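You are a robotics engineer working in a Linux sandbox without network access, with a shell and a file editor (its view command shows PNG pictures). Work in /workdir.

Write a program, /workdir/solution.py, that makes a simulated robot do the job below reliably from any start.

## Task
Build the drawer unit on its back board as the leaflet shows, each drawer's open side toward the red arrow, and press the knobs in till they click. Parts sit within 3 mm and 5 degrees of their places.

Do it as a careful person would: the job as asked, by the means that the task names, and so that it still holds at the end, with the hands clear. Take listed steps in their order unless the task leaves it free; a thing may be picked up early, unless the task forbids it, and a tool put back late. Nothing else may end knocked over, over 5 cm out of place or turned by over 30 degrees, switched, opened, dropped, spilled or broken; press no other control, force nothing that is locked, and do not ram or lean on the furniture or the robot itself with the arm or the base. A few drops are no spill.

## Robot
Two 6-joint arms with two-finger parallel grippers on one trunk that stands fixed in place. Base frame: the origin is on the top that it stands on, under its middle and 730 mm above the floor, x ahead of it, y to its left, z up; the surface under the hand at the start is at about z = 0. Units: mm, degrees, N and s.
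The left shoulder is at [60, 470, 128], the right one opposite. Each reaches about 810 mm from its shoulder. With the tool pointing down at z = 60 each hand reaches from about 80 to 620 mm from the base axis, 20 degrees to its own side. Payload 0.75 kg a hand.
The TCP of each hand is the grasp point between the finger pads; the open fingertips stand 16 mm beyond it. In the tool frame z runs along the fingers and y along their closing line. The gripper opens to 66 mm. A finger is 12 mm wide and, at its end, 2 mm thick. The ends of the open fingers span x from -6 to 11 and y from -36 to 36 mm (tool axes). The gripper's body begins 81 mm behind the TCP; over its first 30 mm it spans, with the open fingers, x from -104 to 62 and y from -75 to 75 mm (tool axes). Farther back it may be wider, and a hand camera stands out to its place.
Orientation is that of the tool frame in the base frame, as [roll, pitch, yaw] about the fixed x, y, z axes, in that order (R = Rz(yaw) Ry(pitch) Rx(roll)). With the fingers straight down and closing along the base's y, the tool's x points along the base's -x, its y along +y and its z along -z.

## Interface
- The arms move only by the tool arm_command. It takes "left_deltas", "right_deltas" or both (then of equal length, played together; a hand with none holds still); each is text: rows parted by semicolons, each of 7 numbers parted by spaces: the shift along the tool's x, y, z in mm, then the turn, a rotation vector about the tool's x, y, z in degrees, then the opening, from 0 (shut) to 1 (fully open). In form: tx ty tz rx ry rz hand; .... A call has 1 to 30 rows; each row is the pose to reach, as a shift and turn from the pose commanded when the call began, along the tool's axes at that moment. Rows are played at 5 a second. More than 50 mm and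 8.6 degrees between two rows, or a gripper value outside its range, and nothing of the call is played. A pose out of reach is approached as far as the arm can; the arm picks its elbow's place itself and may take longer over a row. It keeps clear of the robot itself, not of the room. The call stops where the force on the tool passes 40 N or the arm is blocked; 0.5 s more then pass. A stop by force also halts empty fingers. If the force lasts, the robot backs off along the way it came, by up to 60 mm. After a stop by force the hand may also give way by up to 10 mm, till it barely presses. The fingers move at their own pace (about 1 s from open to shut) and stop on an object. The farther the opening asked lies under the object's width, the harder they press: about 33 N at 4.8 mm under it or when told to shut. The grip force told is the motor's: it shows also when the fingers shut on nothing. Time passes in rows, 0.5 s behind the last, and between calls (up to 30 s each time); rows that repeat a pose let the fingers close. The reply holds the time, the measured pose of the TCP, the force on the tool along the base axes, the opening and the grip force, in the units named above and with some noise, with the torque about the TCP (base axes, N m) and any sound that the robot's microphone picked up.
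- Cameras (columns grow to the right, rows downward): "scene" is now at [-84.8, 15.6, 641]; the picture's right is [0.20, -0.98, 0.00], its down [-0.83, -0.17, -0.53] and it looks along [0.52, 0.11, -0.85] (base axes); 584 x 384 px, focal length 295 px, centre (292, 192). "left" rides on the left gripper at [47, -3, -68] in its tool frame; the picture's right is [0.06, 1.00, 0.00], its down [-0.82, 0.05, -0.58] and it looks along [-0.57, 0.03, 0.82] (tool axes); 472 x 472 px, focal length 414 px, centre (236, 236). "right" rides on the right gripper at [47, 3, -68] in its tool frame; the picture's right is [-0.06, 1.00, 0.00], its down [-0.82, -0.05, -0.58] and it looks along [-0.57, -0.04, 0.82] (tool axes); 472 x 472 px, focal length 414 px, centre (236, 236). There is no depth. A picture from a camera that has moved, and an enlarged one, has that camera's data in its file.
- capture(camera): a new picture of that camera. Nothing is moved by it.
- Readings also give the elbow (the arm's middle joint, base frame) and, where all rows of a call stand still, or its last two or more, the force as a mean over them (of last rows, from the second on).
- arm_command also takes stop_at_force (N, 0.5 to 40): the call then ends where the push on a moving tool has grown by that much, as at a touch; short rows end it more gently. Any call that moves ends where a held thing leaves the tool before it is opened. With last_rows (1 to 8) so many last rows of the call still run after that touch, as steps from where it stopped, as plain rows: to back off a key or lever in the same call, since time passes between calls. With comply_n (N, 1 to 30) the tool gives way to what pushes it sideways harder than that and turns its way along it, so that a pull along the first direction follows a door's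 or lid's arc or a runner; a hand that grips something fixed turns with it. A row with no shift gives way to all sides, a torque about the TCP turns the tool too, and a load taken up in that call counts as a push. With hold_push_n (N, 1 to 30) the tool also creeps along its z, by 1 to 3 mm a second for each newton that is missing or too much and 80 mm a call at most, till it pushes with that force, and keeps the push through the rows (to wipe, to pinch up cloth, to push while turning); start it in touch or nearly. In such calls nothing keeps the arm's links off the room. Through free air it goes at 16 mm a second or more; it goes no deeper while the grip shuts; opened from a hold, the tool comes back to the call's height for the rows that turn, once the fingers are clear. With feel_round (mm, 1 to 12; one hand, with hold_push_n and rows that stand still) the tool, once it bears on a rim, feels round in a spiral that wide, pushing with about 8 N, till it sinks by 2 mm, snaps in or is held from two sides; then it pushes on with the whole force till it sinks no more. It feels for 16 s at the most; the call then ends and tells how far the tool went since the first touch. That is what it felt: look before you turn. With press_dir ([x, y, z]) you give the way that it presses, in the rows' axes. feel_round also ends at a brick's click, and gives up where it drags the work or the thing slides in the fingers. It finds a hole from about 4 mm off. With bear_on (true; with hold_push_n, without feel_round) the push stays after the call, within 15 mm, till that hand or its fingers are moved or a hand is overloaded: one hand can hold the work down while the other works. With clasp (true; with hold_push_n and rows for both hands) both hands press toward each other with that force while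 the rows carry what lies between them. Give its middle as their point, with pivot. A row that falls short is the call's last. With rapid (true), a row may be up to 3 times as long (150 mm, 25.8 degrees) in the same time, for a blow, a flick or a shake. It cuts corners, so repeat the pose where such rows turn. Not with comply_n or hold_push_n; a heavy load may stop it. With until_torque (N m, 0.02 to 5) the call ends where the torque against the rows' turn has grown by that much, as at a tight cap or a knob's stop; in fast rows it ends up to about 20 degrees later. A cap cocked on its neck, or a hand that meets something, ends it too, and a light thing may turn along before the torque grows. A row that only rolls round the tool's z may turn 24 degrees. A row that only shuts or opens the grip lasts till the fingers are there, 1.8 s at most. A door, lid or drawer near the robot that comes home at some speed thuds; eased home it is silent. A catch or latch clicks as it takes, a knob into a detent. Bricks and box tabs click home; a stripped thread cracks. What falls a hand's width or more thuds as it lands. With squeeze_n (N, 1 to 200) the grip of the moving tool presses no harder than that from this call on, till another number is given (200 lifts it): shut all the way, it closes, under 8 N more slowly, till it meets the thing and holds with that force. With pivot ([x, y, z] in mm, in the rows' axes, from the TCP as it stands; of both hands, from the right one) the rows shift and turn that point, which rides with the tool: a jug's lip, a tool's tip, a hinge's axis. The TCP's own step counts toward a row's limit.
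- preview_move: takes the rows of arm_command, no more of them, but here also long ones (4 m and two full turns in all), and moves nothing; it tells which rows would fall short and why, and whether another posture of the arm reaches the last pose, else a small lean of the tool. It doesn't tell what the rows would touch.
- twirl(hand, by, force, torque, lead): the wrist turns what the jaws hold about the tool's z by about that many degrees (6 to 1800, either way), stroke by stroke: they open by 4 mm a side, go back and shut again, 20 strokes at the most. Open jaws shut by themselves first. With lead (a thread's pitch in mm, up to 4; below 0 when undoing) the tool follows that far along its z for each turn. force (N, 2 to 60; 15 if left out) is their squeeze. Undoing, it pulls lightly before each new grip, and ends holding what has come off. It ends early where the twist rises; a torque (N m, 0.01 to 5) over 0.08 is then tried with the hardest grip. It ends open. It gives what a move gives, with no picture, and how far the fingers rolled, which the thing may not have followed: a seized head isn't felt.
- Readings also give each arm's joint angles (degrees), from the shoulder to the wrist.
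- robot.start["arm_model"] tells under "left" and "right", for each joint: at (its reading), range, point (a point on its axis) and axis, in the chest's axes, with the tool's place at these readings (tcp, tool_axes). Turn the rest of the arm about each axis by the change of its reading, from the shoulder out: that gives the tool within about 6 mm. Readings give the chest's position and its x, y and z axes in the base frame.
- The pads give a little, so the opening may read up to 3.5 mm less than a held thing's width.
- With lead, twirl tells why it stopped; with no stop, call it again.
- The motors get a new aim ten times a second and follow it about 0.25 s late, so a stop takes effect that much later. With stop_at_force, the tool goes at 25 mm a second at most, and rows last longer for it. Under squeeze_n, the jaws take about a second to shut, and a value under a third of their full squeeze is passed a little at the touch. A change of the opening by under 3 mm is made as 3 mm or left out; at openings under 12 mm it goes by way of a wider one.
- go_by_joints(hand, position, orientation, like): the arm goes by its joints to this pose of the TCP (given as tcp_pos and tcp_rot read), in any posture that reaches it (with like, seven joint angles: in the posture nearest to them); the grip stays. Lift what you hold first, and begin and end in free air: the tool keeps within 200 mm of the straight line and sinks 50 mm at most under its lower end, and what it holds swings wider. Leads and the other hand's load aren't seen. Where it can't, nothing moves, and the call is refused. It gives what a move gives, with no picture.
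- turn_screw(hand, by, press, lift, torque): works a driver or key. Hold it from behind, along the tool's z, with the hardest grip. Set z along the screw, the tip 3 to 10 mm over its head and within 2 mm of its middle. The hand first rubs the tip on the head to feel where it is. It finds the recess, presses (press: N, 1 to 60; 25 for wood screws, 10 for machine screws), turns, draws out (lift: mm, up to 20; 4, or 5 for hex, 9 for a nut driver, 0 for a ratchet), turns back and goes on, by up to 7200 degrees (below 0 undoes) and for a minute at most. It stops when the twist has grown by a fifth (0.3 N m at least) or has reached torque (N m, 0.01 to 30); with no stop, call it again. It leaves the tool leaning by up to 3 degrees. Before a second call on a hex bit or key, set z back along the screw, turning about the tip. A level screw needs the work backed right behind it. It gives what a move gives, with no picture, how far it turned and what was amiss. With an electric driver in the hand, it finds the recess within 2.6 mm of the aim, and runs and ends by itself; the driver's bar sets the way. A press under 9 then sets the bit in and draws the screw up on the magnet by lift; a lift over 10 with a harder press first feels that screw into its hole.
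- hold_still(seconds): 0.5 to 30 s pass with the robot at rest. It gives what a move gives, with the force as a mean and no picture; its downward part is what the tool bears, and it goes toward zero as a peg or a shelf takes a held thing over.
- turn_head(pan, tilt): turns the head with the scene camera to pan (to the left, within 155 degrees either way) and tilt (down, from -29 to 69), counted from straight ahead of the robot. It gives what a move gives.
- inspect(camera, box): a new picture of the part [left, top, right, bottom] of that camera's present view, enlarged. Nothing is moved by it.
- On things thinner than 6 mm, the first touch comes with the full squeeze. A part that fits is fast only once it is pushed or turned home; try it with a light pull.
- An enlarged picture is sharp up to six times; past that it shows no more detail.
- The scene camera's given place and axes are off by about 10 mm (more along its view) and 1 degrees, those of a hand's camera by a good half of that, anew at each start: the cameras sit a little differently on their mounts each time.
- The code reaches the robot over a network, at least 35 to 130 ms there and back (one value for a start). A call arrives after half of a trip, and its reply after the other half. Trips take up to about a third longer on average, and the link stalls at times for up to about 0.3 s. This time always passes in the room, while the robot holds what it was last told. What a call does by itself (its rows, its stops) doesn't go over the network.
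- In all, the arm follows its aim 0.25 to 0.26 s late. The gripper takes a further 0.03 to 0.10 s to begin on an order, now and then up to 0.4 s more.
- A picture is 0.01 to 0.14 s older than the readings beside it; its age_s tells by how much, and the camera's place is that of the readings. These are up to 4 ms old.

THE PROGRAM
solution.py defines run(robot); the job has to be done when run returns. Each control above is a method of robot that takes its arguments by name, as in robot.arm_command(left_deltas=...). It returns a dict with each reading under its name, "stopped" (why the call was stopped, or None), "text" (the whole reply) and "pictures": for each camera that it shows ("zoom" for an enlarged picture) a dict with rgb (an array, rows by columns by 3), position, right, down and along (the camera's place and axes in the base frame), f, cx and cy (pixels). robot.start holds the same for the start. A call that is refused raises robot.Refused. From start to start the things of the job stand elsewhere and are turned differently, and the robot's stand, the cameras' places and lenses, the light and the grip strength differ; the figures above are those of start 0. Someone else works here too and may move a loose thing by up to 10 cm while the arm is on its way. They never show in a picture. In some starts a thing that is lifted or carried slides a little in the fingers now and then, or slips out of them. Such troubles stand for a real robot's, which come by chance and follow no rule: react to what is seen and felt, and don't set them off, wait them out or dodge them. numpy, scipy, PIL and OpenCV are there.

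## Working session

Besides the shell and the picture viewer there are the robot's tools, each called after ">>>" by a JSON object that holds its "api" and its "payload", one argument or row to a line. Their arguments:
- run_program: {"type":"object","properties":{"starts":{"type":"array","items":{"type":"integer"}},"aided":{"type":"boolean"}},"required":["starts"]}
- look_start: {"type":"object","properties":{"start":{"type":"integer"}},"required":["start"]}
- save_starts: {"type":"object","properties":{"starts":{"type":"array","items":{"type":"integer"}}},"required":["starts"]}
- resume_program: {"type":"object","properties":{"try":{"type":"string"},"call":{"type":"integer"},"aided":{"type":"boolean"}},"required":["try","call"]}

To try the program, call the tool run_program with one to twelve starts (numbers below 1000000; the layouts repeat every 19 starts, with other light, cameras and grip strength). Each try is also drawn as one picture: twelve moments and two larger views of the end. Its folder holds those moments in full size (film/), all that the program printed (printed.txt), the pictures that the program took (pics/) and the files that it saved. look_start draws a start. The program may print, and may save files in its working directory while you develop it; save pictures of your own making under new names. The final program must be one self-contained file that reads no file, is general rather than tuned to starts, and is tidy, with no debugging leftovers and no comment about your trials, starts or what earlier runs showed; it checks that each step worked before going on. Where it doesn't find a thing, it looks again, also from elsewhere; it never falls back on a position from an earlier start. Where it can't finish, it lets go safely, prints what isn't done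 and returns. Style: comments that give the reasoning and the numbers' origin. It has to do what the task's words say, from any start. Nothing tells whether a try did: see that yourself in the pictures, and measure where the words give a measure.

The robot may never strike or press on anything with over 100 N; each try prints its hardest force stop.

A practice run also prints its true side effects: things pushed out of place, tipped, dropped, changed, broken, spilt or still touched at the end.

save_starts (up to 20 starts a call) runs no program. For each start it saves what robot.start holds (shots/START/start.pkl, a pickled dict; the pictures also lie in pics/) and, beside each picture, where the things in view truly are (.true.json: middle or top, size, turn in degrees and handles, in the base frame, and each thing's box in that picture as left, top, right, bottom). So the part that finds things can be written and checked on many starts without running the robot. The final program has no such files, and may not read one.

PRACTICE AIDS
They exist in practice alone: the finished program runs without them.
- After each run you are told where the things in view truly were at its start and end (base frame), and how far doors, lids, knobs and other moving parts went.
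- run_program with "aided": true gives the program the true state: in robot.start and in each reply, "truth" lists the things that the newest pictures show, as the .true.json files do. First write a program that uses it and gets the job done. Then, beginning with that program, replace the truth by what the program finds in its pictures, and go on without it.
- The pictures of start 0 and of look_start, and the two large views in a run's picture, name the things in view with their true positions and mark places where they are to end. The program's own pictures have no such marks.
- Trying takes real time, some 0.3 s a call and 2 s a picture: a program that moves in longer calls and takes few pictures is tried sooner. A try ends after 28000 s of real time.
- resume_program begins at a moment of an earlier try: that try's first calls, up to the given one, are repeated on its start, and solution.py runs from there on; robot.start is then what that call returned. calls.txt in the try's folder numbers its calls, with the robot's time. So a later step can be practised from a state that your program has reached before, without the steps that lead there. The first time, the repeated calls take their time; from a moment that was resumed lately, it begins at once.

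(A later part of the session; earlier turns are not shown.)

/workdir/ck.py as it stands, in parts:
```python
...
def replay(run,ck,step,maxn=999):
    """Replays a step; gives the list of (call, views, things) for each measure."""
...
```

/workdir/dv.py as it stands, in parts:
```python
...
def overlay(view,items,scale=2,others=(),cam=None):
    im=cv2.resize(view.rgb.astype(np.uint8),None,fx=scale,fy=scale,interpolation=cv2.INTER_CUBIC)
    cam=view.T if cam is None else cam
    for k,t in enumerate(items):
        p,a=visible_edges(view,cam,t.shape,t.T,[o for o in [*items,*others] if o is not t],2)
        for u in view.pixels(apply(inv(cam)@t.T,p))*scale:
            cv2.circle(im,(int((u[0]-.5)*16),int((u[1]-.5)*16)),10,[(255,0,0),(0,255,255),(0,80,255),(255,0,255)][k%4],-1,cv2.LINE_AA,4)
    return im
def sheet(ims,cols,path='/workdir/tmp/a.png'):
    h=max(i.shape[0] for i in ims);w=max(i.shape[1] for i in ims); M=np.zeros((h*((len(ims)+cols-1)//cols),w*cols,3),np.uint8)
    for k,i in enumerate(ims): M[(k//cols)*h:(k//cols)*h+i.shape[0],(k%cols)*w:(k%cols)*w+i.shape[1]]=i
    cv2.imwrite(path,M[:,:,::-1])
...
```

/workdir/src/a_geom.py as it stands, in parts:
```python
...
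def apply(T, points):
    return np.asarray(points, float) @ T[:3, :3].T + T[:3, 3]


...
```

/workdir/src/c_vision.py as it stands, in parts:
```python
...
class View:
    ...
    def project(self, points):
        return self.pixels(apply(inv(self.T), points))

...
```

```bash
cd /workdir && cat src/j_job.py exp.py devrec.py ck.py sn.py t.py
```

```text
# ---------------------------------------------------------------- doing the job
UNIT_SLACK = (1.5, 1.5, 0, 0, 0, 0.6)       # the back board lies loose, and creeps a little under the work
IN_PLACE = (1, 1, 4, 2, 2, 1)               # how far a part that has gone in may be from its seat


class Job(Planner):
    def __init__(self, robot):
        super().__init__(robot)
        self.grip_used = None               # how the part in the hand was taken
        self.left_at = None                 # the arm and the place where that part may have been let go
        self.clicked = False

    # ---- taking and letting go
    def take(self, kind, way):
        arm, thing, grip = way.arm, way.thing, way.grip
        thing.T, arm.aim_opening = way.T, grip.opening
        self.park(self.other(arm))
        self.travel(arm, drawn_back(thing.T @ grip.T))
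        if not self.measure(arm, [(thing, self.slack(kind, thing))], scene=False, trials=self.nudged(thing.T)):
            raise Trouble("a %s isn't where it was" % thing.name)
        tool = thing.T @ grip.T
        self.move(arm, drawn_back(tool, 26), tool, pace=0.4)
        note('  at grip', to_step(inv(tool) @ arm.tool))
        if (inv(tool) @ arm.tool)[2, 3] < -5:
            raise Trouble("the fingers landed on something")
        between = inv(arm.tool) @ thing.T
        self.grip(arm, 0)
        note('  width', arm.opening)
        self.grip_used = grip
        if not self.holds(arm):
            raise Trouble("the fingers didn't close on the %s" % thing.name)
        # The pads centre the thing between them and square it to them; its place along them stays.
        step = to_step(between @ grip.T) * [1, 0, 1, 0, 1, 0]
        arm.held = Thing(thing.name, thing.shape, from_step(step) @ inv(grip.T))
        arm.held.colour = thing.colour
        self.things.remove(thing)
        self.move(arm, shift(z=22) @ arm.tool, pace=0.3, settle=False)
        self.move(arm, self.lifted(arm, thing.shape, thing.T, grip.T), pace=0.8)
        if not self.holds(arm) or not self.measure(arm, scene=kind is not KNOBS):
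            raise Trouble("the %s isn't in the hand as it should be" % thing.name)

    @staticmethod
    def slack(kind, thing):
        """How far a thing that waits may be from where it was last seen."""
        if kind is KNOBS:
            return (4, 4, 0, 0, 0, 0) if lean(thing.T) < 45 else (1, 5, 5, 10, 3, 0)
        return (8, 8, 0, 0, 0, 8) if kind is DRAWERS else (3, 1, 0, 1, 0, 0.6)

    @staticmethod
    def nudged(T):
        return [slid(T, x, y, yaw) for x in range(-12, 13, 2) for y in range(-12, 13, 2) for yaw in range(-12, 13, 4)]

    def holds(self, arm):
        return -4 < arm.opening - self.grip_used.width < 2        # the pads give by up to 3.5 mm

    def let_go(self, arm):
        self.grip(arm, min(self.grip_used.width + 9, FULL_OPENING), rows=4)
        arm.held = None
        self.move(arm, drawn_back(arm.tool), pace=0.5)

    def set_down(self, arm, spot):
        thing = Thing(arm.held.name, arm.held.shape, spot)
        thing.colour = arm.held.colour
        self.travel(arm, self.lifted(arm, thing.shape, spot, inv(arm.held.T)), settle=False)
        self.move(arm, shift(z=25) @ spot @ inv(arm.held.T), pace=0.8)
        self.measure(arm, scene=False)
        tool = spot @ inv(arm.held.T)
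        self.press(arm, [(shift(z=4) @ tool, [0, 0, 0], spot[:3, 3], 5), (tool, [0, 0, -1.5], spot[:3, 3], 4),
                         (tool, [0, 0, -1.5], spot[:3, 3], 2)])
        note('  set down', to_step(inv(spot) @ arm.load.T))
        thing.T = shift(*(arm.load.T[:2, 3] - spot[:2, 3])) @ spot
        self.let_go(arm)
        self.things.append(thing)

    def fetch(self, step):
        """Takes up a part for a step, so that it can go in from that grip."""
        kind = step.kind
        for _ in range(3):
            if kind is KNOBS and not self.named("knob"):
                self.find_knobs()
            things = [thing for thing in self.named(kind.name) if thing.colour == step.colour]
            way = self.plan(step, things)
            note('plan', kind.name, step.colour, way.cost, way.arm and (way.arm.side, way.thing.T[:3, 3], round(180 - lean(way.T @ way.grip.T)),
                 way.grip.width, way.spot is not None and way.spot[:3, 3]), 't', self.robot.t, 'call', self.robot.n)
            if not way.arm:
                raise Trouble("no %s is %s" % (kind.name, "within reach" if things else "to be seen"))
            self.take(kind, way)
            if way.spot is None:
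                return
            self.set_down(way.arm, way.spot)
        raise Trouble("the %s can't be brought within reach" % kind.name)

    # ---- putting a part in
    def offset(self, arm, place):
        """The held part's pose as seen from its seat."""
        return inv(self.unit.T @ place) @ arm.load.T

    @staticmethod
    def height(kind, offset):
        """How high a part's highest lower corner is over its seat."""
        return max(apply(offset, [corner, -corner])[:, 2].max() for corner in kind.corners)

    def play(self, arm, kind, place, corner, rows):
        """Takes the held part through some entry rows and looks where it has got to."""
        steps = [kind.step(self.unit.T @ place, corner, *row) for row in rows]
        self.clicked |= "click" in self.press(arm, [(T @ inv(arm.held.T), *rest) for T, *rest in steps])
        note('  played', to_step(self.offset(arm, place)), arm.force)
        self.check(arm)
        note('  off', to_step(self.offset(arm, place)))
        return self.offset(arm, place)

    def check(self, arm):
        if not self.holds(arm) or not self.measure(arm, [(self.unit, UNIT_SLACK)]):
            raise Trouble("the unit or the held part isn't where it should be")

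    def insert(self, arm, step):
        kind = step.kind
        for attempt in range(5):
            ways = self.put_ways(arm, step, self.grip_used._replace(T=inv(arm.held.T)))
            note('insert', kind.name, [round(way[0]) for way in ways if way[0] < np.inf], 't', self.robot.t)
            if ways[0][0] == np.inf:
                raise Trouble("the %s can't be brought to its place" % kind.name)
            _, place, corner = ways[0]

            def first():
                return kind.step(self.unit.T @ place, corner, *kind.entry[0][0])[0]

            if attempt == 0:
                self.travel(arm, self.lifted(arm, kind.shape, first(), inv(arm.held.T)))
                self.check(arm)
            if attempt or np.linalg.norm(arm.load.T[:3, 3] - first()[:3, 3]) > 35:
                self.move(arm, shift(z=9) @ first() @ inv(arm.held.T), pace=0.6)
                self.check(arm)
            self.left_at, self.clicked = (arm, place), False
            self.move(arm, shift(z=4) @ first() @ inv(arm.held.T), pace=0.4, settle=False)
            for phase in kind.entry:
                offset = self.play(arm, kind, place, corner, phase)
            # Shifted along by more than two thirds of a notch's depth, a board's other end may be out of its notch.
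            if self.height(kind, offset) < kind.rim - 2.5 and abs(offset[0, 3]) < 2.6 and self.lower(arm, kind, place, corner):
                self.let_go(arm)
                return
            self.withdraw(arm, kind, place)
        raise Trouble("the %s doesn't go in" % kind.name)

    def lower(self, arm, kind, place, corner):
        """Lowers a part that has entered; gives whether it went all the way. At a ledge it is rocked until it drops."""
        height = self.height(kind, self.offset(arm, place))
        for goal in kind.stops:
            for attempt in range(4):
                if height < goal + 2.5:
                    break
                rows = [kind.level(height, (0, 0, 0), 3)]
                if attempt:
                    rows += [kind.level(height - 3, (x, y, -1.5), 2) for x, y in ((0, 1), (0, -1), (1, 0), (-1, 0), (0, 1), (0, -1))]
                # The last 12 mm go slowly, since that is where a board meets its groove's rim.
                rows += [kind.level(goal + 12, (0, 0, 0), int((height - goal) / 8))] * int(height > goal + 16)
                rows += [kind.level(goal, (0, 0, -1.5 * (goal == 0)), count) for count in (4, 2)]
                height = self.height(kind, self.play(arm, kind, place, corner, rows))
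            if height > goal + 2.5 + 2 * bool(goal):
                return False
        return True

    def withdraw(self, arm, kind, place):
        """Draws the held part straight out of its place."""
        self.move(arm, shift(z=max(0.0, kind.rim - self.offset(arm, place)[2, 3]) + 10) @ arm.tool, pace=0.25, settle=False)

    # ---- seeing that it is home
    def over(self, point):
        """The arm and the tool pose to press on a point: leant a little, so that one known corner of the fingers bears."""
        ways = []
        for arm in self.arms:
            x, y, _ = point - arm.shoulder
            for tilt, turned in ((tilt, turned) for tilt in (8, 16, 24, 32, 40) for turned in (0, 60, -60)):
                tool = flat(*point[:2], np.degrees(np.arctan2(y, x)) + turned, point[2]) @ turn(y=-tilt) @ DOWN @ shift(*-FRONT_TIP)
                cost = 0.3 * tilt + 0.05 * abs(turned) + 0.02 * np.linalg.norm(point - arm.tool[:3, 3])
                ways.append((cost + self.effort(arm, [shift(z=h) @ tool for h in (5, 50)], 0), arm, tool))
        effort, arm, tool = cheapest(ways)
        if effort == np.inf:
            raise Trouble("no hand can press there")
        self.park(self.other(arm))
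        return arm, tool

    def push(self, point, forces):
        """Presses with the shut fingertips on a point of the unit's frame, harder and harder until something clicks."""
        arm, tool = self.over(apply(self.unit.T, point))
        tool = inv(self.unit.T) @ tool
        arm.aim_opening = 0
        self.travel(arm, shift(z=25) @ self.unit.T @ tool)
        if not self.measure(arm, [(self.unit, UNIT_SLACK)]):
            raise Trouble("the unit isn't where it should be")
        tool, point = self.unit.T @ tool, apply(self.unit.T, point)
        self.press(arm, [(shift(z=4) @ tool, [0, 0, 0], point, 5), (tool, [0, 0, -2], point, 4)])
        for force in forces:
            told = self.press(arm, [(tool, [0, 0, -force], point, rows) for rows in (4, 2)])
            note('  pressed', force, arm.tool[:3, 3] - tool[:3, 3], arm.force, "click" in told)
            if "click" in told:
                self.clicked = True
                break
        self.press(arm, [(tool, [0, 0, 0], point, 4)])
        self.move(arm, shift(z=40) @ tool, pace=0.5)
        return arm

    def seat(self, step):
        """Looks at the part that was let go in its place, and presses it home if it isn't."""
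        kind, (arm, place) = step.kind, self.left_at
        top = kind.shape.corners()[:, 2].max() + (kind is KNOBS)
        for attempt in range(4):
            part = Thing(kind.name, kind.shape, self.unit.T @ place)
            if np.linalg.norm(arm.tool[:3, 3] - apply(part.T, [0, 0, top])) > 110:
                arm, tool = self.over(apply(part.T, [0, 0, top]))
                self.travel(arm, shift(z=50) @ tool)
            trials = [shift(z=z) @ part.T for z in np.arange(0, kind.rim, 1.5)]
            found = self.measure(arm, [(self.unit, UNIT_SLACK), (part, IN_PLACE)], trials=trials)
            offset = inv(self.unit.T @ place) @ part.T
            note('  seat', found, to_step(offset), self.clicked)
            if not found or np.linalg.norm(offset[:2, 3]) > 3:
                self.left_at = None
                raise Trouble("the %s isn't in its place" % kind.name)
            if self.height(kind, offset) < 2.5 and (kind is not KNOBS or self.clicked):
                self.unit.shape = Shape().add(self.unit.shape).add(kind.shape, place)
                self.left_at = None
                return
            arm = self.push(apply(place, [0, 0, top + max(0, offset[2, 3])]), (10, 16, 22, 28, 33) if kind is KNOBS else (3, 6))
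        raise Trouble("the %s doesn't go home" % kind.name)

    # ---- the whole
    def holder(self):
        return next((arm for arm in self.arms if arm.held), None)

    def recover(self):
        """After a trouble: frees the hands, takes them out of the way and looks at everything afresh."""
        for arm in self.arms:
            if arm.held and not self.holds(arm):
                arm.held = None
            if arm.held:
                self.left_at = None
                if arm.load.corners[:, 2].min() < 130 and arm.tool[2, 3] < 200:
                    self.move(arm, self.lifted(arm, arm.held.shape, arm.load.T, inv(arm.held.T)), pace=0.3)
            elif arm.tool[2, 3] < 150:
                self.grip(arm, min(arm.opening + 9, FULL_OPENING), rows=4)
                self.move(arm, drawn_back(arm.tool), pace=0.4)
        self.survey()

    def do(self, step):
        for attempt in range(2):
            try:
                if attempt:
                    self.recover()
                if not self.left_at:
                    if not self.holder():
                        self.fetch(step)
                    self.insert(self.holder(), step)
                self.seat(step)
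                self.done.append(step)
                return
            except Trouble as trouble:
                note('TROUBLE', trouble, 't', self.robot.t, 'call', self.robot.n)

        raise Trouble("a %s could not be put in" % step.kind.name)
def go(robot):
    job=Job(robot); job.prepare(); checkpoint(robot,'ready',job)
    for k,step in enumerate(STEPS[:9]):
        job.do(step); checkpoint(robot,'s%d'%k,job)


# ---- development only
import pickle, time, os, traceback
np.set_printoptions(suppress=True, linewidth=170, precision=2)
class Rec:
    def __init__(s, robot):
        s.r = robot; s.start = robot.start; s.Refused = robot.Refused; s.log = []; s.n = 0; s.t = robot.start.get('t', 0); s.truth = robot.start.get('truth')
    def __getattr__(s, name):
        f = getattr(s.__dict__['r'], name)
        def g(**k):
            s.n += 1
            r = f(**k); s.t = r.get('t', s.t)
            if r.get('truth'): s.truth = r['truth']
            s.log.append((s.n, name, k, {a: b for a, b in r.items() if a != 'pictures'}))
            return r
        return g
    def save(s): pickle.dump(s.log, open('calls.pkl', 'wb')); pickle.dump(dict(s.start), open('start.pkl', 'wb'))
def truth_things(robot):
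    t = robot.truth
    if isinstance(t, dict): t = t.get('things', t.get('scene'))
    return t
import sys, types
def _register():
    if __name__ not in sys.modules or not hasattr(sys.modules[__name__], 'Rig'):
        m = types.ModuleType(__name__); m.__dict__.update(globals()); sys.modules[__name__] = m
def checkpoint(robot, name, state):
    _register(); names = {id(v): k for k, v in globals().items() if isinstance(v, Shape)}
    class P(pickle.Pickler):
        def persistent_id(s, o):
            if isinstance(o, Rec): return 'robot'
            return names.get(id(o))
        def reducer_override(s, o):
            if isinstance(o, View):
                d = dict(o.__dict__); d['maps'] = {}; d['rgb'] = d['rgb'].astype(np.uint8)
                return (_mkview, (d,))
            return NotImplemented
    with open('ck_%03d_%s.pkl' % (robot.n + getattr(robot, 'n0', 0) if False else robot.n, name), 'wb') as f: P(f).dump(state)
    note('checkpoint', name, 'after call', robot.n, 't', robot.t)
def _mkview(d):
    v = View.__new__(View); v.__dict__.update(d); v.rgb = v.rgb.astype(np.float32); return v
def restore(robot, path):
    class U(pickle.Unpickler):
        def persistent_load(s, k): return robot if k == 'robot' else globals()[k]
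        def find_class(s, m, n): return globals()[n] if n in globals() and not m.startswith(('numpy', 'builtins', 'scipy')) else super().find_class(m, n)
    robot.n = int(os.path.basename(path).split('_')[1])
    return U(open(path, 'rb')).load()
def run(robot):
    robot = Rec(robot); t0 = time.time()
    try: go(robot)
    except Exception as e: note(traceback.format_exc()); print(repr(e))
    robot.save(); print('real %.0f sim %.0f calls %d' % (time.time() - t0, robot.t, robot.n))
def note(*a):
    with open('notes.txt', 'a') as f: print(*[('%.2f' % x if isinstance(x, float) else x) for x in a], file=f)
from dv import *
_n=note
exec(open('/workdir/devrec.py').read().split("def run(robot)")[0])
note=_n
def load(run,name):
    f=[f for f in glob.glob(run+'/ck_*_%s.pkl'%name)][0]
    r=Replay(run); r.t=0
    job=restore(r,f); r.k=[i for i,c in enumerate(r.log) if c[0]>r.n][0] if r.log[-1][0]>r.n else len(r.log)
    r.p=sum(c[1] in('capture','inspect') for c in r.log[:r.k])
    return job
def replay(run,ck,step,maxn=999):
    """Replays a step; gives the list of (call, views, things) for each measure."""
    job=load(run,ck); out=[]; views=[]
    hv,sv,me=job.hand_view,job.scene_view,job.measure
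    job.hand_view=lambda a:(views.append(hv(a)),views[-1])[1]
    job.scene_view=lambda *a,**k:(views.append(sv(*a,**k)),views[-1])[1]
    def measure(arm,loose=(),**k):
        views.clear(); r=me(arm,loose,**k); views[0].T=arm.tool@arm.mount
        out.append((job.robot.log[job.robot.k-1][0],list(views),[Thing(t.name,t.shape,t.T) for t,_ in loose]+([arm.load] if arm.held else []),arm.blinds))
        if len(out)>=maxn: raise KeyboardInterrupt
        return r
    job.measure=measure; job.robot.n=0
    try: job.do(STEPS[step])
    except (KeyboardInterrupt,Trouble,AssertionError,IndexError) as e: print(repr(e))
    return job,out
def show(items,cols=3,size=620):
    ims=[]
    for v,things,blinds in items:
        ims.append(overlay(v,things,size/max(v.size),blinds))
    sheet(ims,cols)
def quiet():
    global note
    note=lambda *a:None
import sys,re,glob
# nt.py run start from to [kinds]: compact notes
f=glob.glob('runs/%03d_start%s/notes.txt'%(int(sys.argv[1]),sys.argv[2]))[0]
L=open(f).read().split('\n'); a=sys.argv[3] if len(sys.argv)>3 else ''; b=sys.argv[4] if len(sys.argv)>4 and sys.argv[4] else 'Traceback'
keep=sys.argv[5].split(',') if len(sys.argv)>5 else None
on=False
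for l in L:
    if a in l: on=True
    if on and b in l: break
    if not on or (keep and not any(l.strip().startswith(k) for k in keep)): continue
    if l.strip().startswith('measure') and not (keep and 'measure' in keep and 'X' in keep):
        m=re.findall(r'\[([^\]]*)\]',l); h=list(map(int,m[1].split())); e=list(map(int,m[2].split()))
        l='  m '+' '.join('%d/%d'%p for p in zip(h,e))+(' |'+' '.join(m[3].split()[-6:]) if len(m)>3 else '')
    l=re.sub(r'(-?\d+\.\d)\d',r'\1',re.sub(r'(?<=\S) +',' ',l)).replace('array','').replace('[ ','[').replace(' ]',']')
    print(l[:170])
from ck import *
import ck; ck.note=lambda *a:None
job,o=replay('runs/016_start0','s2',3,6)
print([x[0] for x in o])
j2,o2=replay('runs/016_start0','s0',1,1)
show([(o[k][1][1],o[k][2],o[k][3]) for k in (2,3,4)]+[(o2[0][1][0],o2[0][2],o2[0][3])],2,900)
```

```bash
cd /workdir && cat dv.py && time python3 t.py
```

```text
# offline helpers
import glob,pickle,json,sys,time
for f in sorted(glob.glob('/workdir/src/[a-y]_*.py')): exec(compile(open(f).read(),f,'exec'))
np.set_printoptions(suppress=True,linewidth=170,precision=2)
def loadpic(f):
    f=f[:-4] if f.endswith('.png') else f
    j=json.load(open(f+'.json')); j['rgb']=cv2.imread(f+'.png')[:,:,::-1].copy(); return j
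def overlay(view,items,scale=2,others=(),cam=None):
    im=cv2.resize(view.rgb.astype(np.uint8),None,fx=scale,fy=scale,interpolation=cv2.INTER_CUBIC)
    cam=view.T if cam is None else cam
    for k,t in enumerate(items):
        p,a=visible_edges(view,cam,t.shape,t.T,[o for o in [*items,*others] if o is not t],2)
        for u in view.pixels(apply(inv(cam)@t.T,p))*scale:
            cv2.circle(im,(int((u[0]-.5)*16),int((u[1]-.5)*16)),10,[(255,0,0),(0,255,255),(0,80,255),(255,0,255)][k%4],-1,cv2.LINE_AA,4)
    return im
def sheet(ims,cols,path='/workdir/tmp/a.png'):
    h=max(i.shape[0] for i in ims);w=max(i.shape[1] for i in ims); M=np.zeros((h*((len(ims)+cols-1)//cols),w*cols,3),np.uint8)
    for k,i in enumerate(ims): M[(k//cols)*h:(k//cols)*h+i.shape[0],(k%cols)*w:(k%cols)*w+i.shape[1]]=i
    cv2.imwrite(path,M[:,:,::-1])
class Replay:
    """Gives back the replies of a run, whatever is asked."""
    class Refused(Exception): pass
    def __init__(s,folder):
        s.folder=folder; s.log=pickle.load(open(folder+'/calls.pkl','rb')); s.k=0
        n=int(folder.rstrip('/').split('start')[-1])
        if os.path.exists(folder+'/start.pkl'): s.start=pickle.load(open(folder+'/start.pkl','rb'))
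        else: s.start=pickle.load(open(f'/workdir/shots/{n}/start.pkl','rb'))
        s.files=sorted(f for f in glob.glob(folder+'/pics/*.png') if '/000_' not in f); s.p=0
    def __getattr__(s,name):
        def g(**k):
            n,nm,kk,r=s.log[s.k]; s.k+=1; assert nm==name,(n,nm,name)
            r=dict(r)
            if name in('capture','inspect'):
                r['pictures']={kk['camera'] if name=='capture' else 'zoom':loadpic(s.files[s.p])}; s.p+=1
            return r
        return g
import os
def note(*a):
    print(*[('%.2f' % x if isinstance(x, float) else x) for x in a])
plan cross board None 0.00 ('left', array([360.79, 369.49,   8.  ]), 0, 12, False) t 0 call 0
  measure ['cross board'] [162] [199] [-0.06  0.01  2.14  0.01 -0.05  0.02 -0.38  0.01  0.08  0.14]
  at grip [ 0.18  1.    1.27  0.28  0.   -0.05]
  width 11.20
  measure ['cross board'] [124 363] [161 381] [-0.18  0.26 -0.56 -0.01  0.    0.06  0.15 -0.4   0.58 -0.06  0.11 -0.02]
insert cross board [0, 0] t 0
  measure ['unit', 'cross board'] [ 18 951 115 210] [  34 1080  163  220] [-0.57 -0.01 -0.14  0.03 -0.    0.05  0.01  0.09  0.03 -0.41  0.16  0.8  -0.05 -0.13 -0.02]
  played [ -1.81   3.43  80.51 -11.18   3.61   0.49] [  6.7 -12.1  -0.1]
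  measure ['unit', 'cross board'] [ 77 953 149 217] [  88 1108  162  226] [-0.01  0.09 -0.33  0.01 -0.09  0.08  0.02 -0.02  0.   -0.06  0.05  0.09 -0.07 -0.13 -0.03]
  off [ -1.91   4.49  80.32 -11.11   3.33   0.47]
  played [-1.7   0.66 73.27  0.25  0.36  0.07] [ 5.  -9.1  1.9]
  measure ['unit', 'cross board'] [188 819 116 164] [ 194 1021  159  206] [ 0.47 -0.47  0.59 -0.   -0.11  0.02  0.03  0.03 -0.01  1.53 -1.46 -1.42  3.56  1.34 -0.73]
  off [-5.28 -4.05 74.27 -3.26  1.51  0.78]
insert cross board [0, 0] t 0
  measure ['unit', 'cross board'] [ 40 946 106 213] [  51 1079  164  222] [-0.71  0.8   0.38  0.01  0.05 -0.04  0.1   0.02  0.03 -1.3   1.39  1.01 -3.15 -0.51  0.22]
KeyboardInterrupt()
[133, 139, 142, 146, 149, 153]
plan side board None 0.00 ('left', array([442.9 , 369.15,   8.  ]), 0, 12, False) t 0 call 0
  measure ['side board'] [84] [169] [-0.41  0.04  3.25  0.02  0.    0.05 -2.56 -0.02  0.33  0.3 ]
  measure ['side board'] [88] [168] [-0.41  0.05  3.25  0.02  0.    0.05 -2.57 -0.02  0.33  0.3 ]
  measure ['side board'] [95] [177] [-0.18 -0.1   2.92  0.03  0.03  0.01 -1.09  0.09  0.29  0.04]
  measure ['side board'] [69] [165] [-0.21 -0.01  3.77  0.03  0.02  0.02 -1.31  0.02  0.3   0.14]
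  measure ['side board'] [94] [179] [-0.77 -0.07  2.59  0.03  0.02  0.01 -4.79  0.06  0.25  0.02]
KeyboardInterrupt()
real	0m3.661s
user	0m3.515s
sys	0m0.252s
```

View /workdir/tmp/a.png

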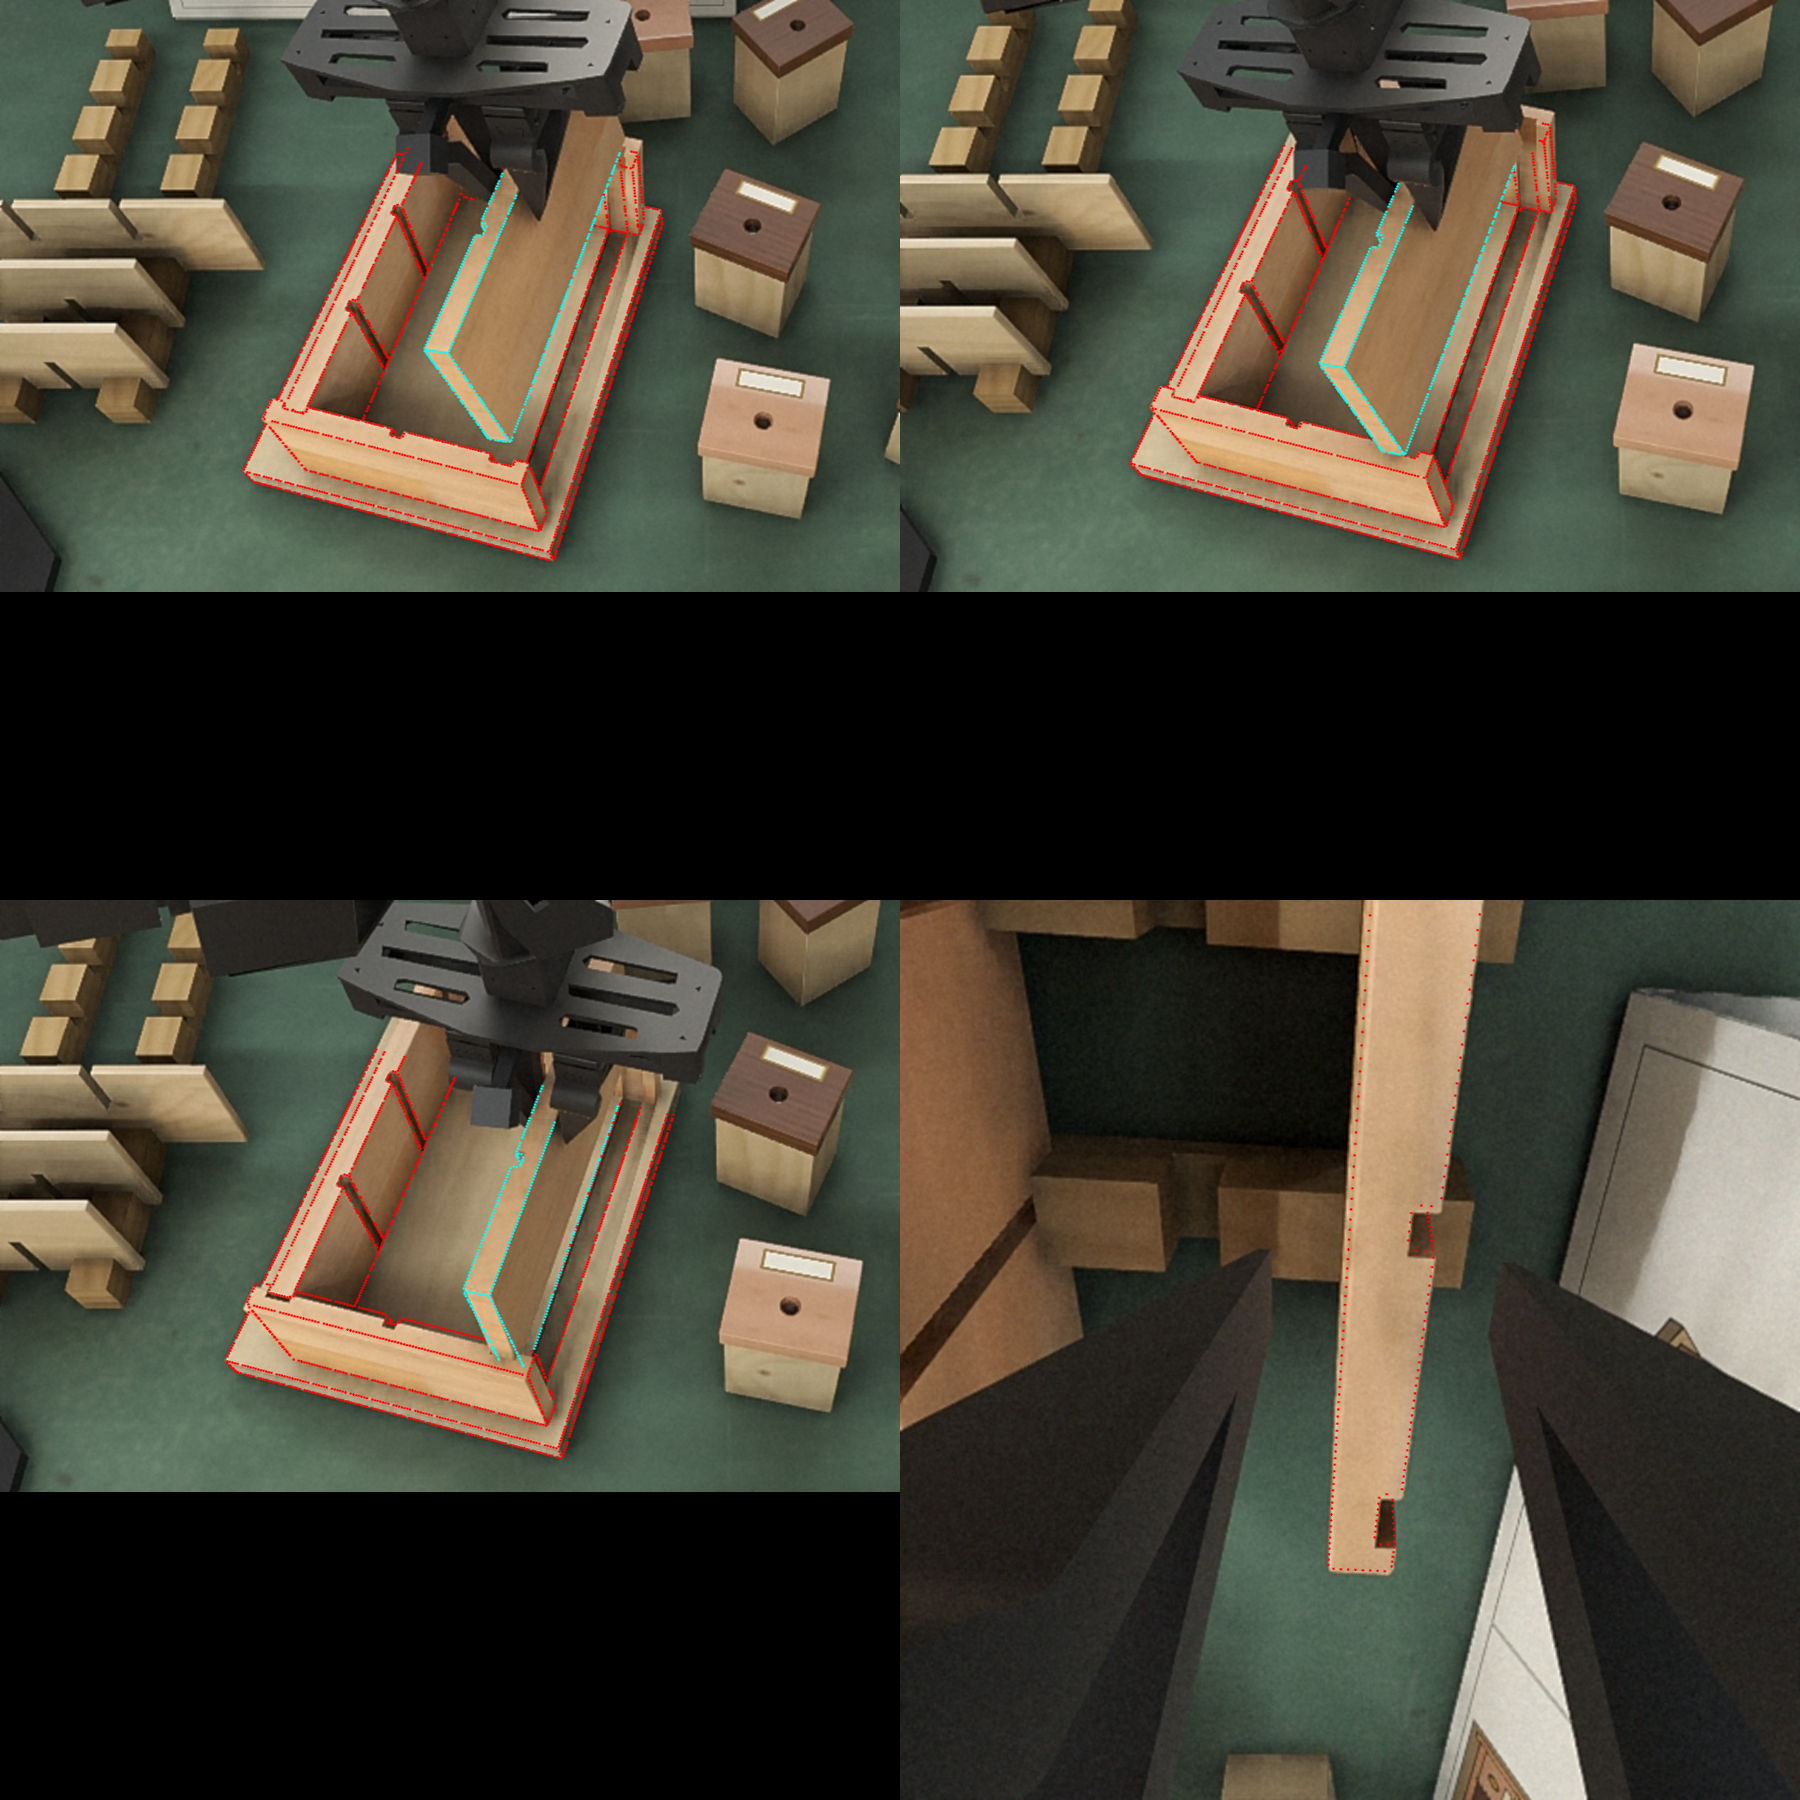

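```bash
cd /workdir && cat > t.py <<'E'
from ck import *
import ck; ck.note=lambda *a:None
job,o=replay('runs/016_start0','s2',3,6)
ims=[]
for k in (2,3,4):
  for c in (0,1):
    v=o[k][1][c]; things=o[k][2]
    u=things[0]
    P=[apply(u.T,[s*95,t*57,75]) for s in (1,-1) for t in (1,-1)]
    corner=things[1].corners
    p=min(P,key=lambda p:np.linalg.norm(corner-p,axis=1).min())
    px=v.project(p[None])[0]; S=5; h=55
    im=overlay(v,things,S,o[k][3])
    x,y=(np.clip(px,h,v.size-h)*S).astype(int)
    ims.append(im[y-h*S:y+h*S,x-h*S:x+h*S])
sheet([ims[i] for i in (0,2,4,1,3,5)],3)
E
python3 t.py >/dev/null
```

```text
(no output)
```

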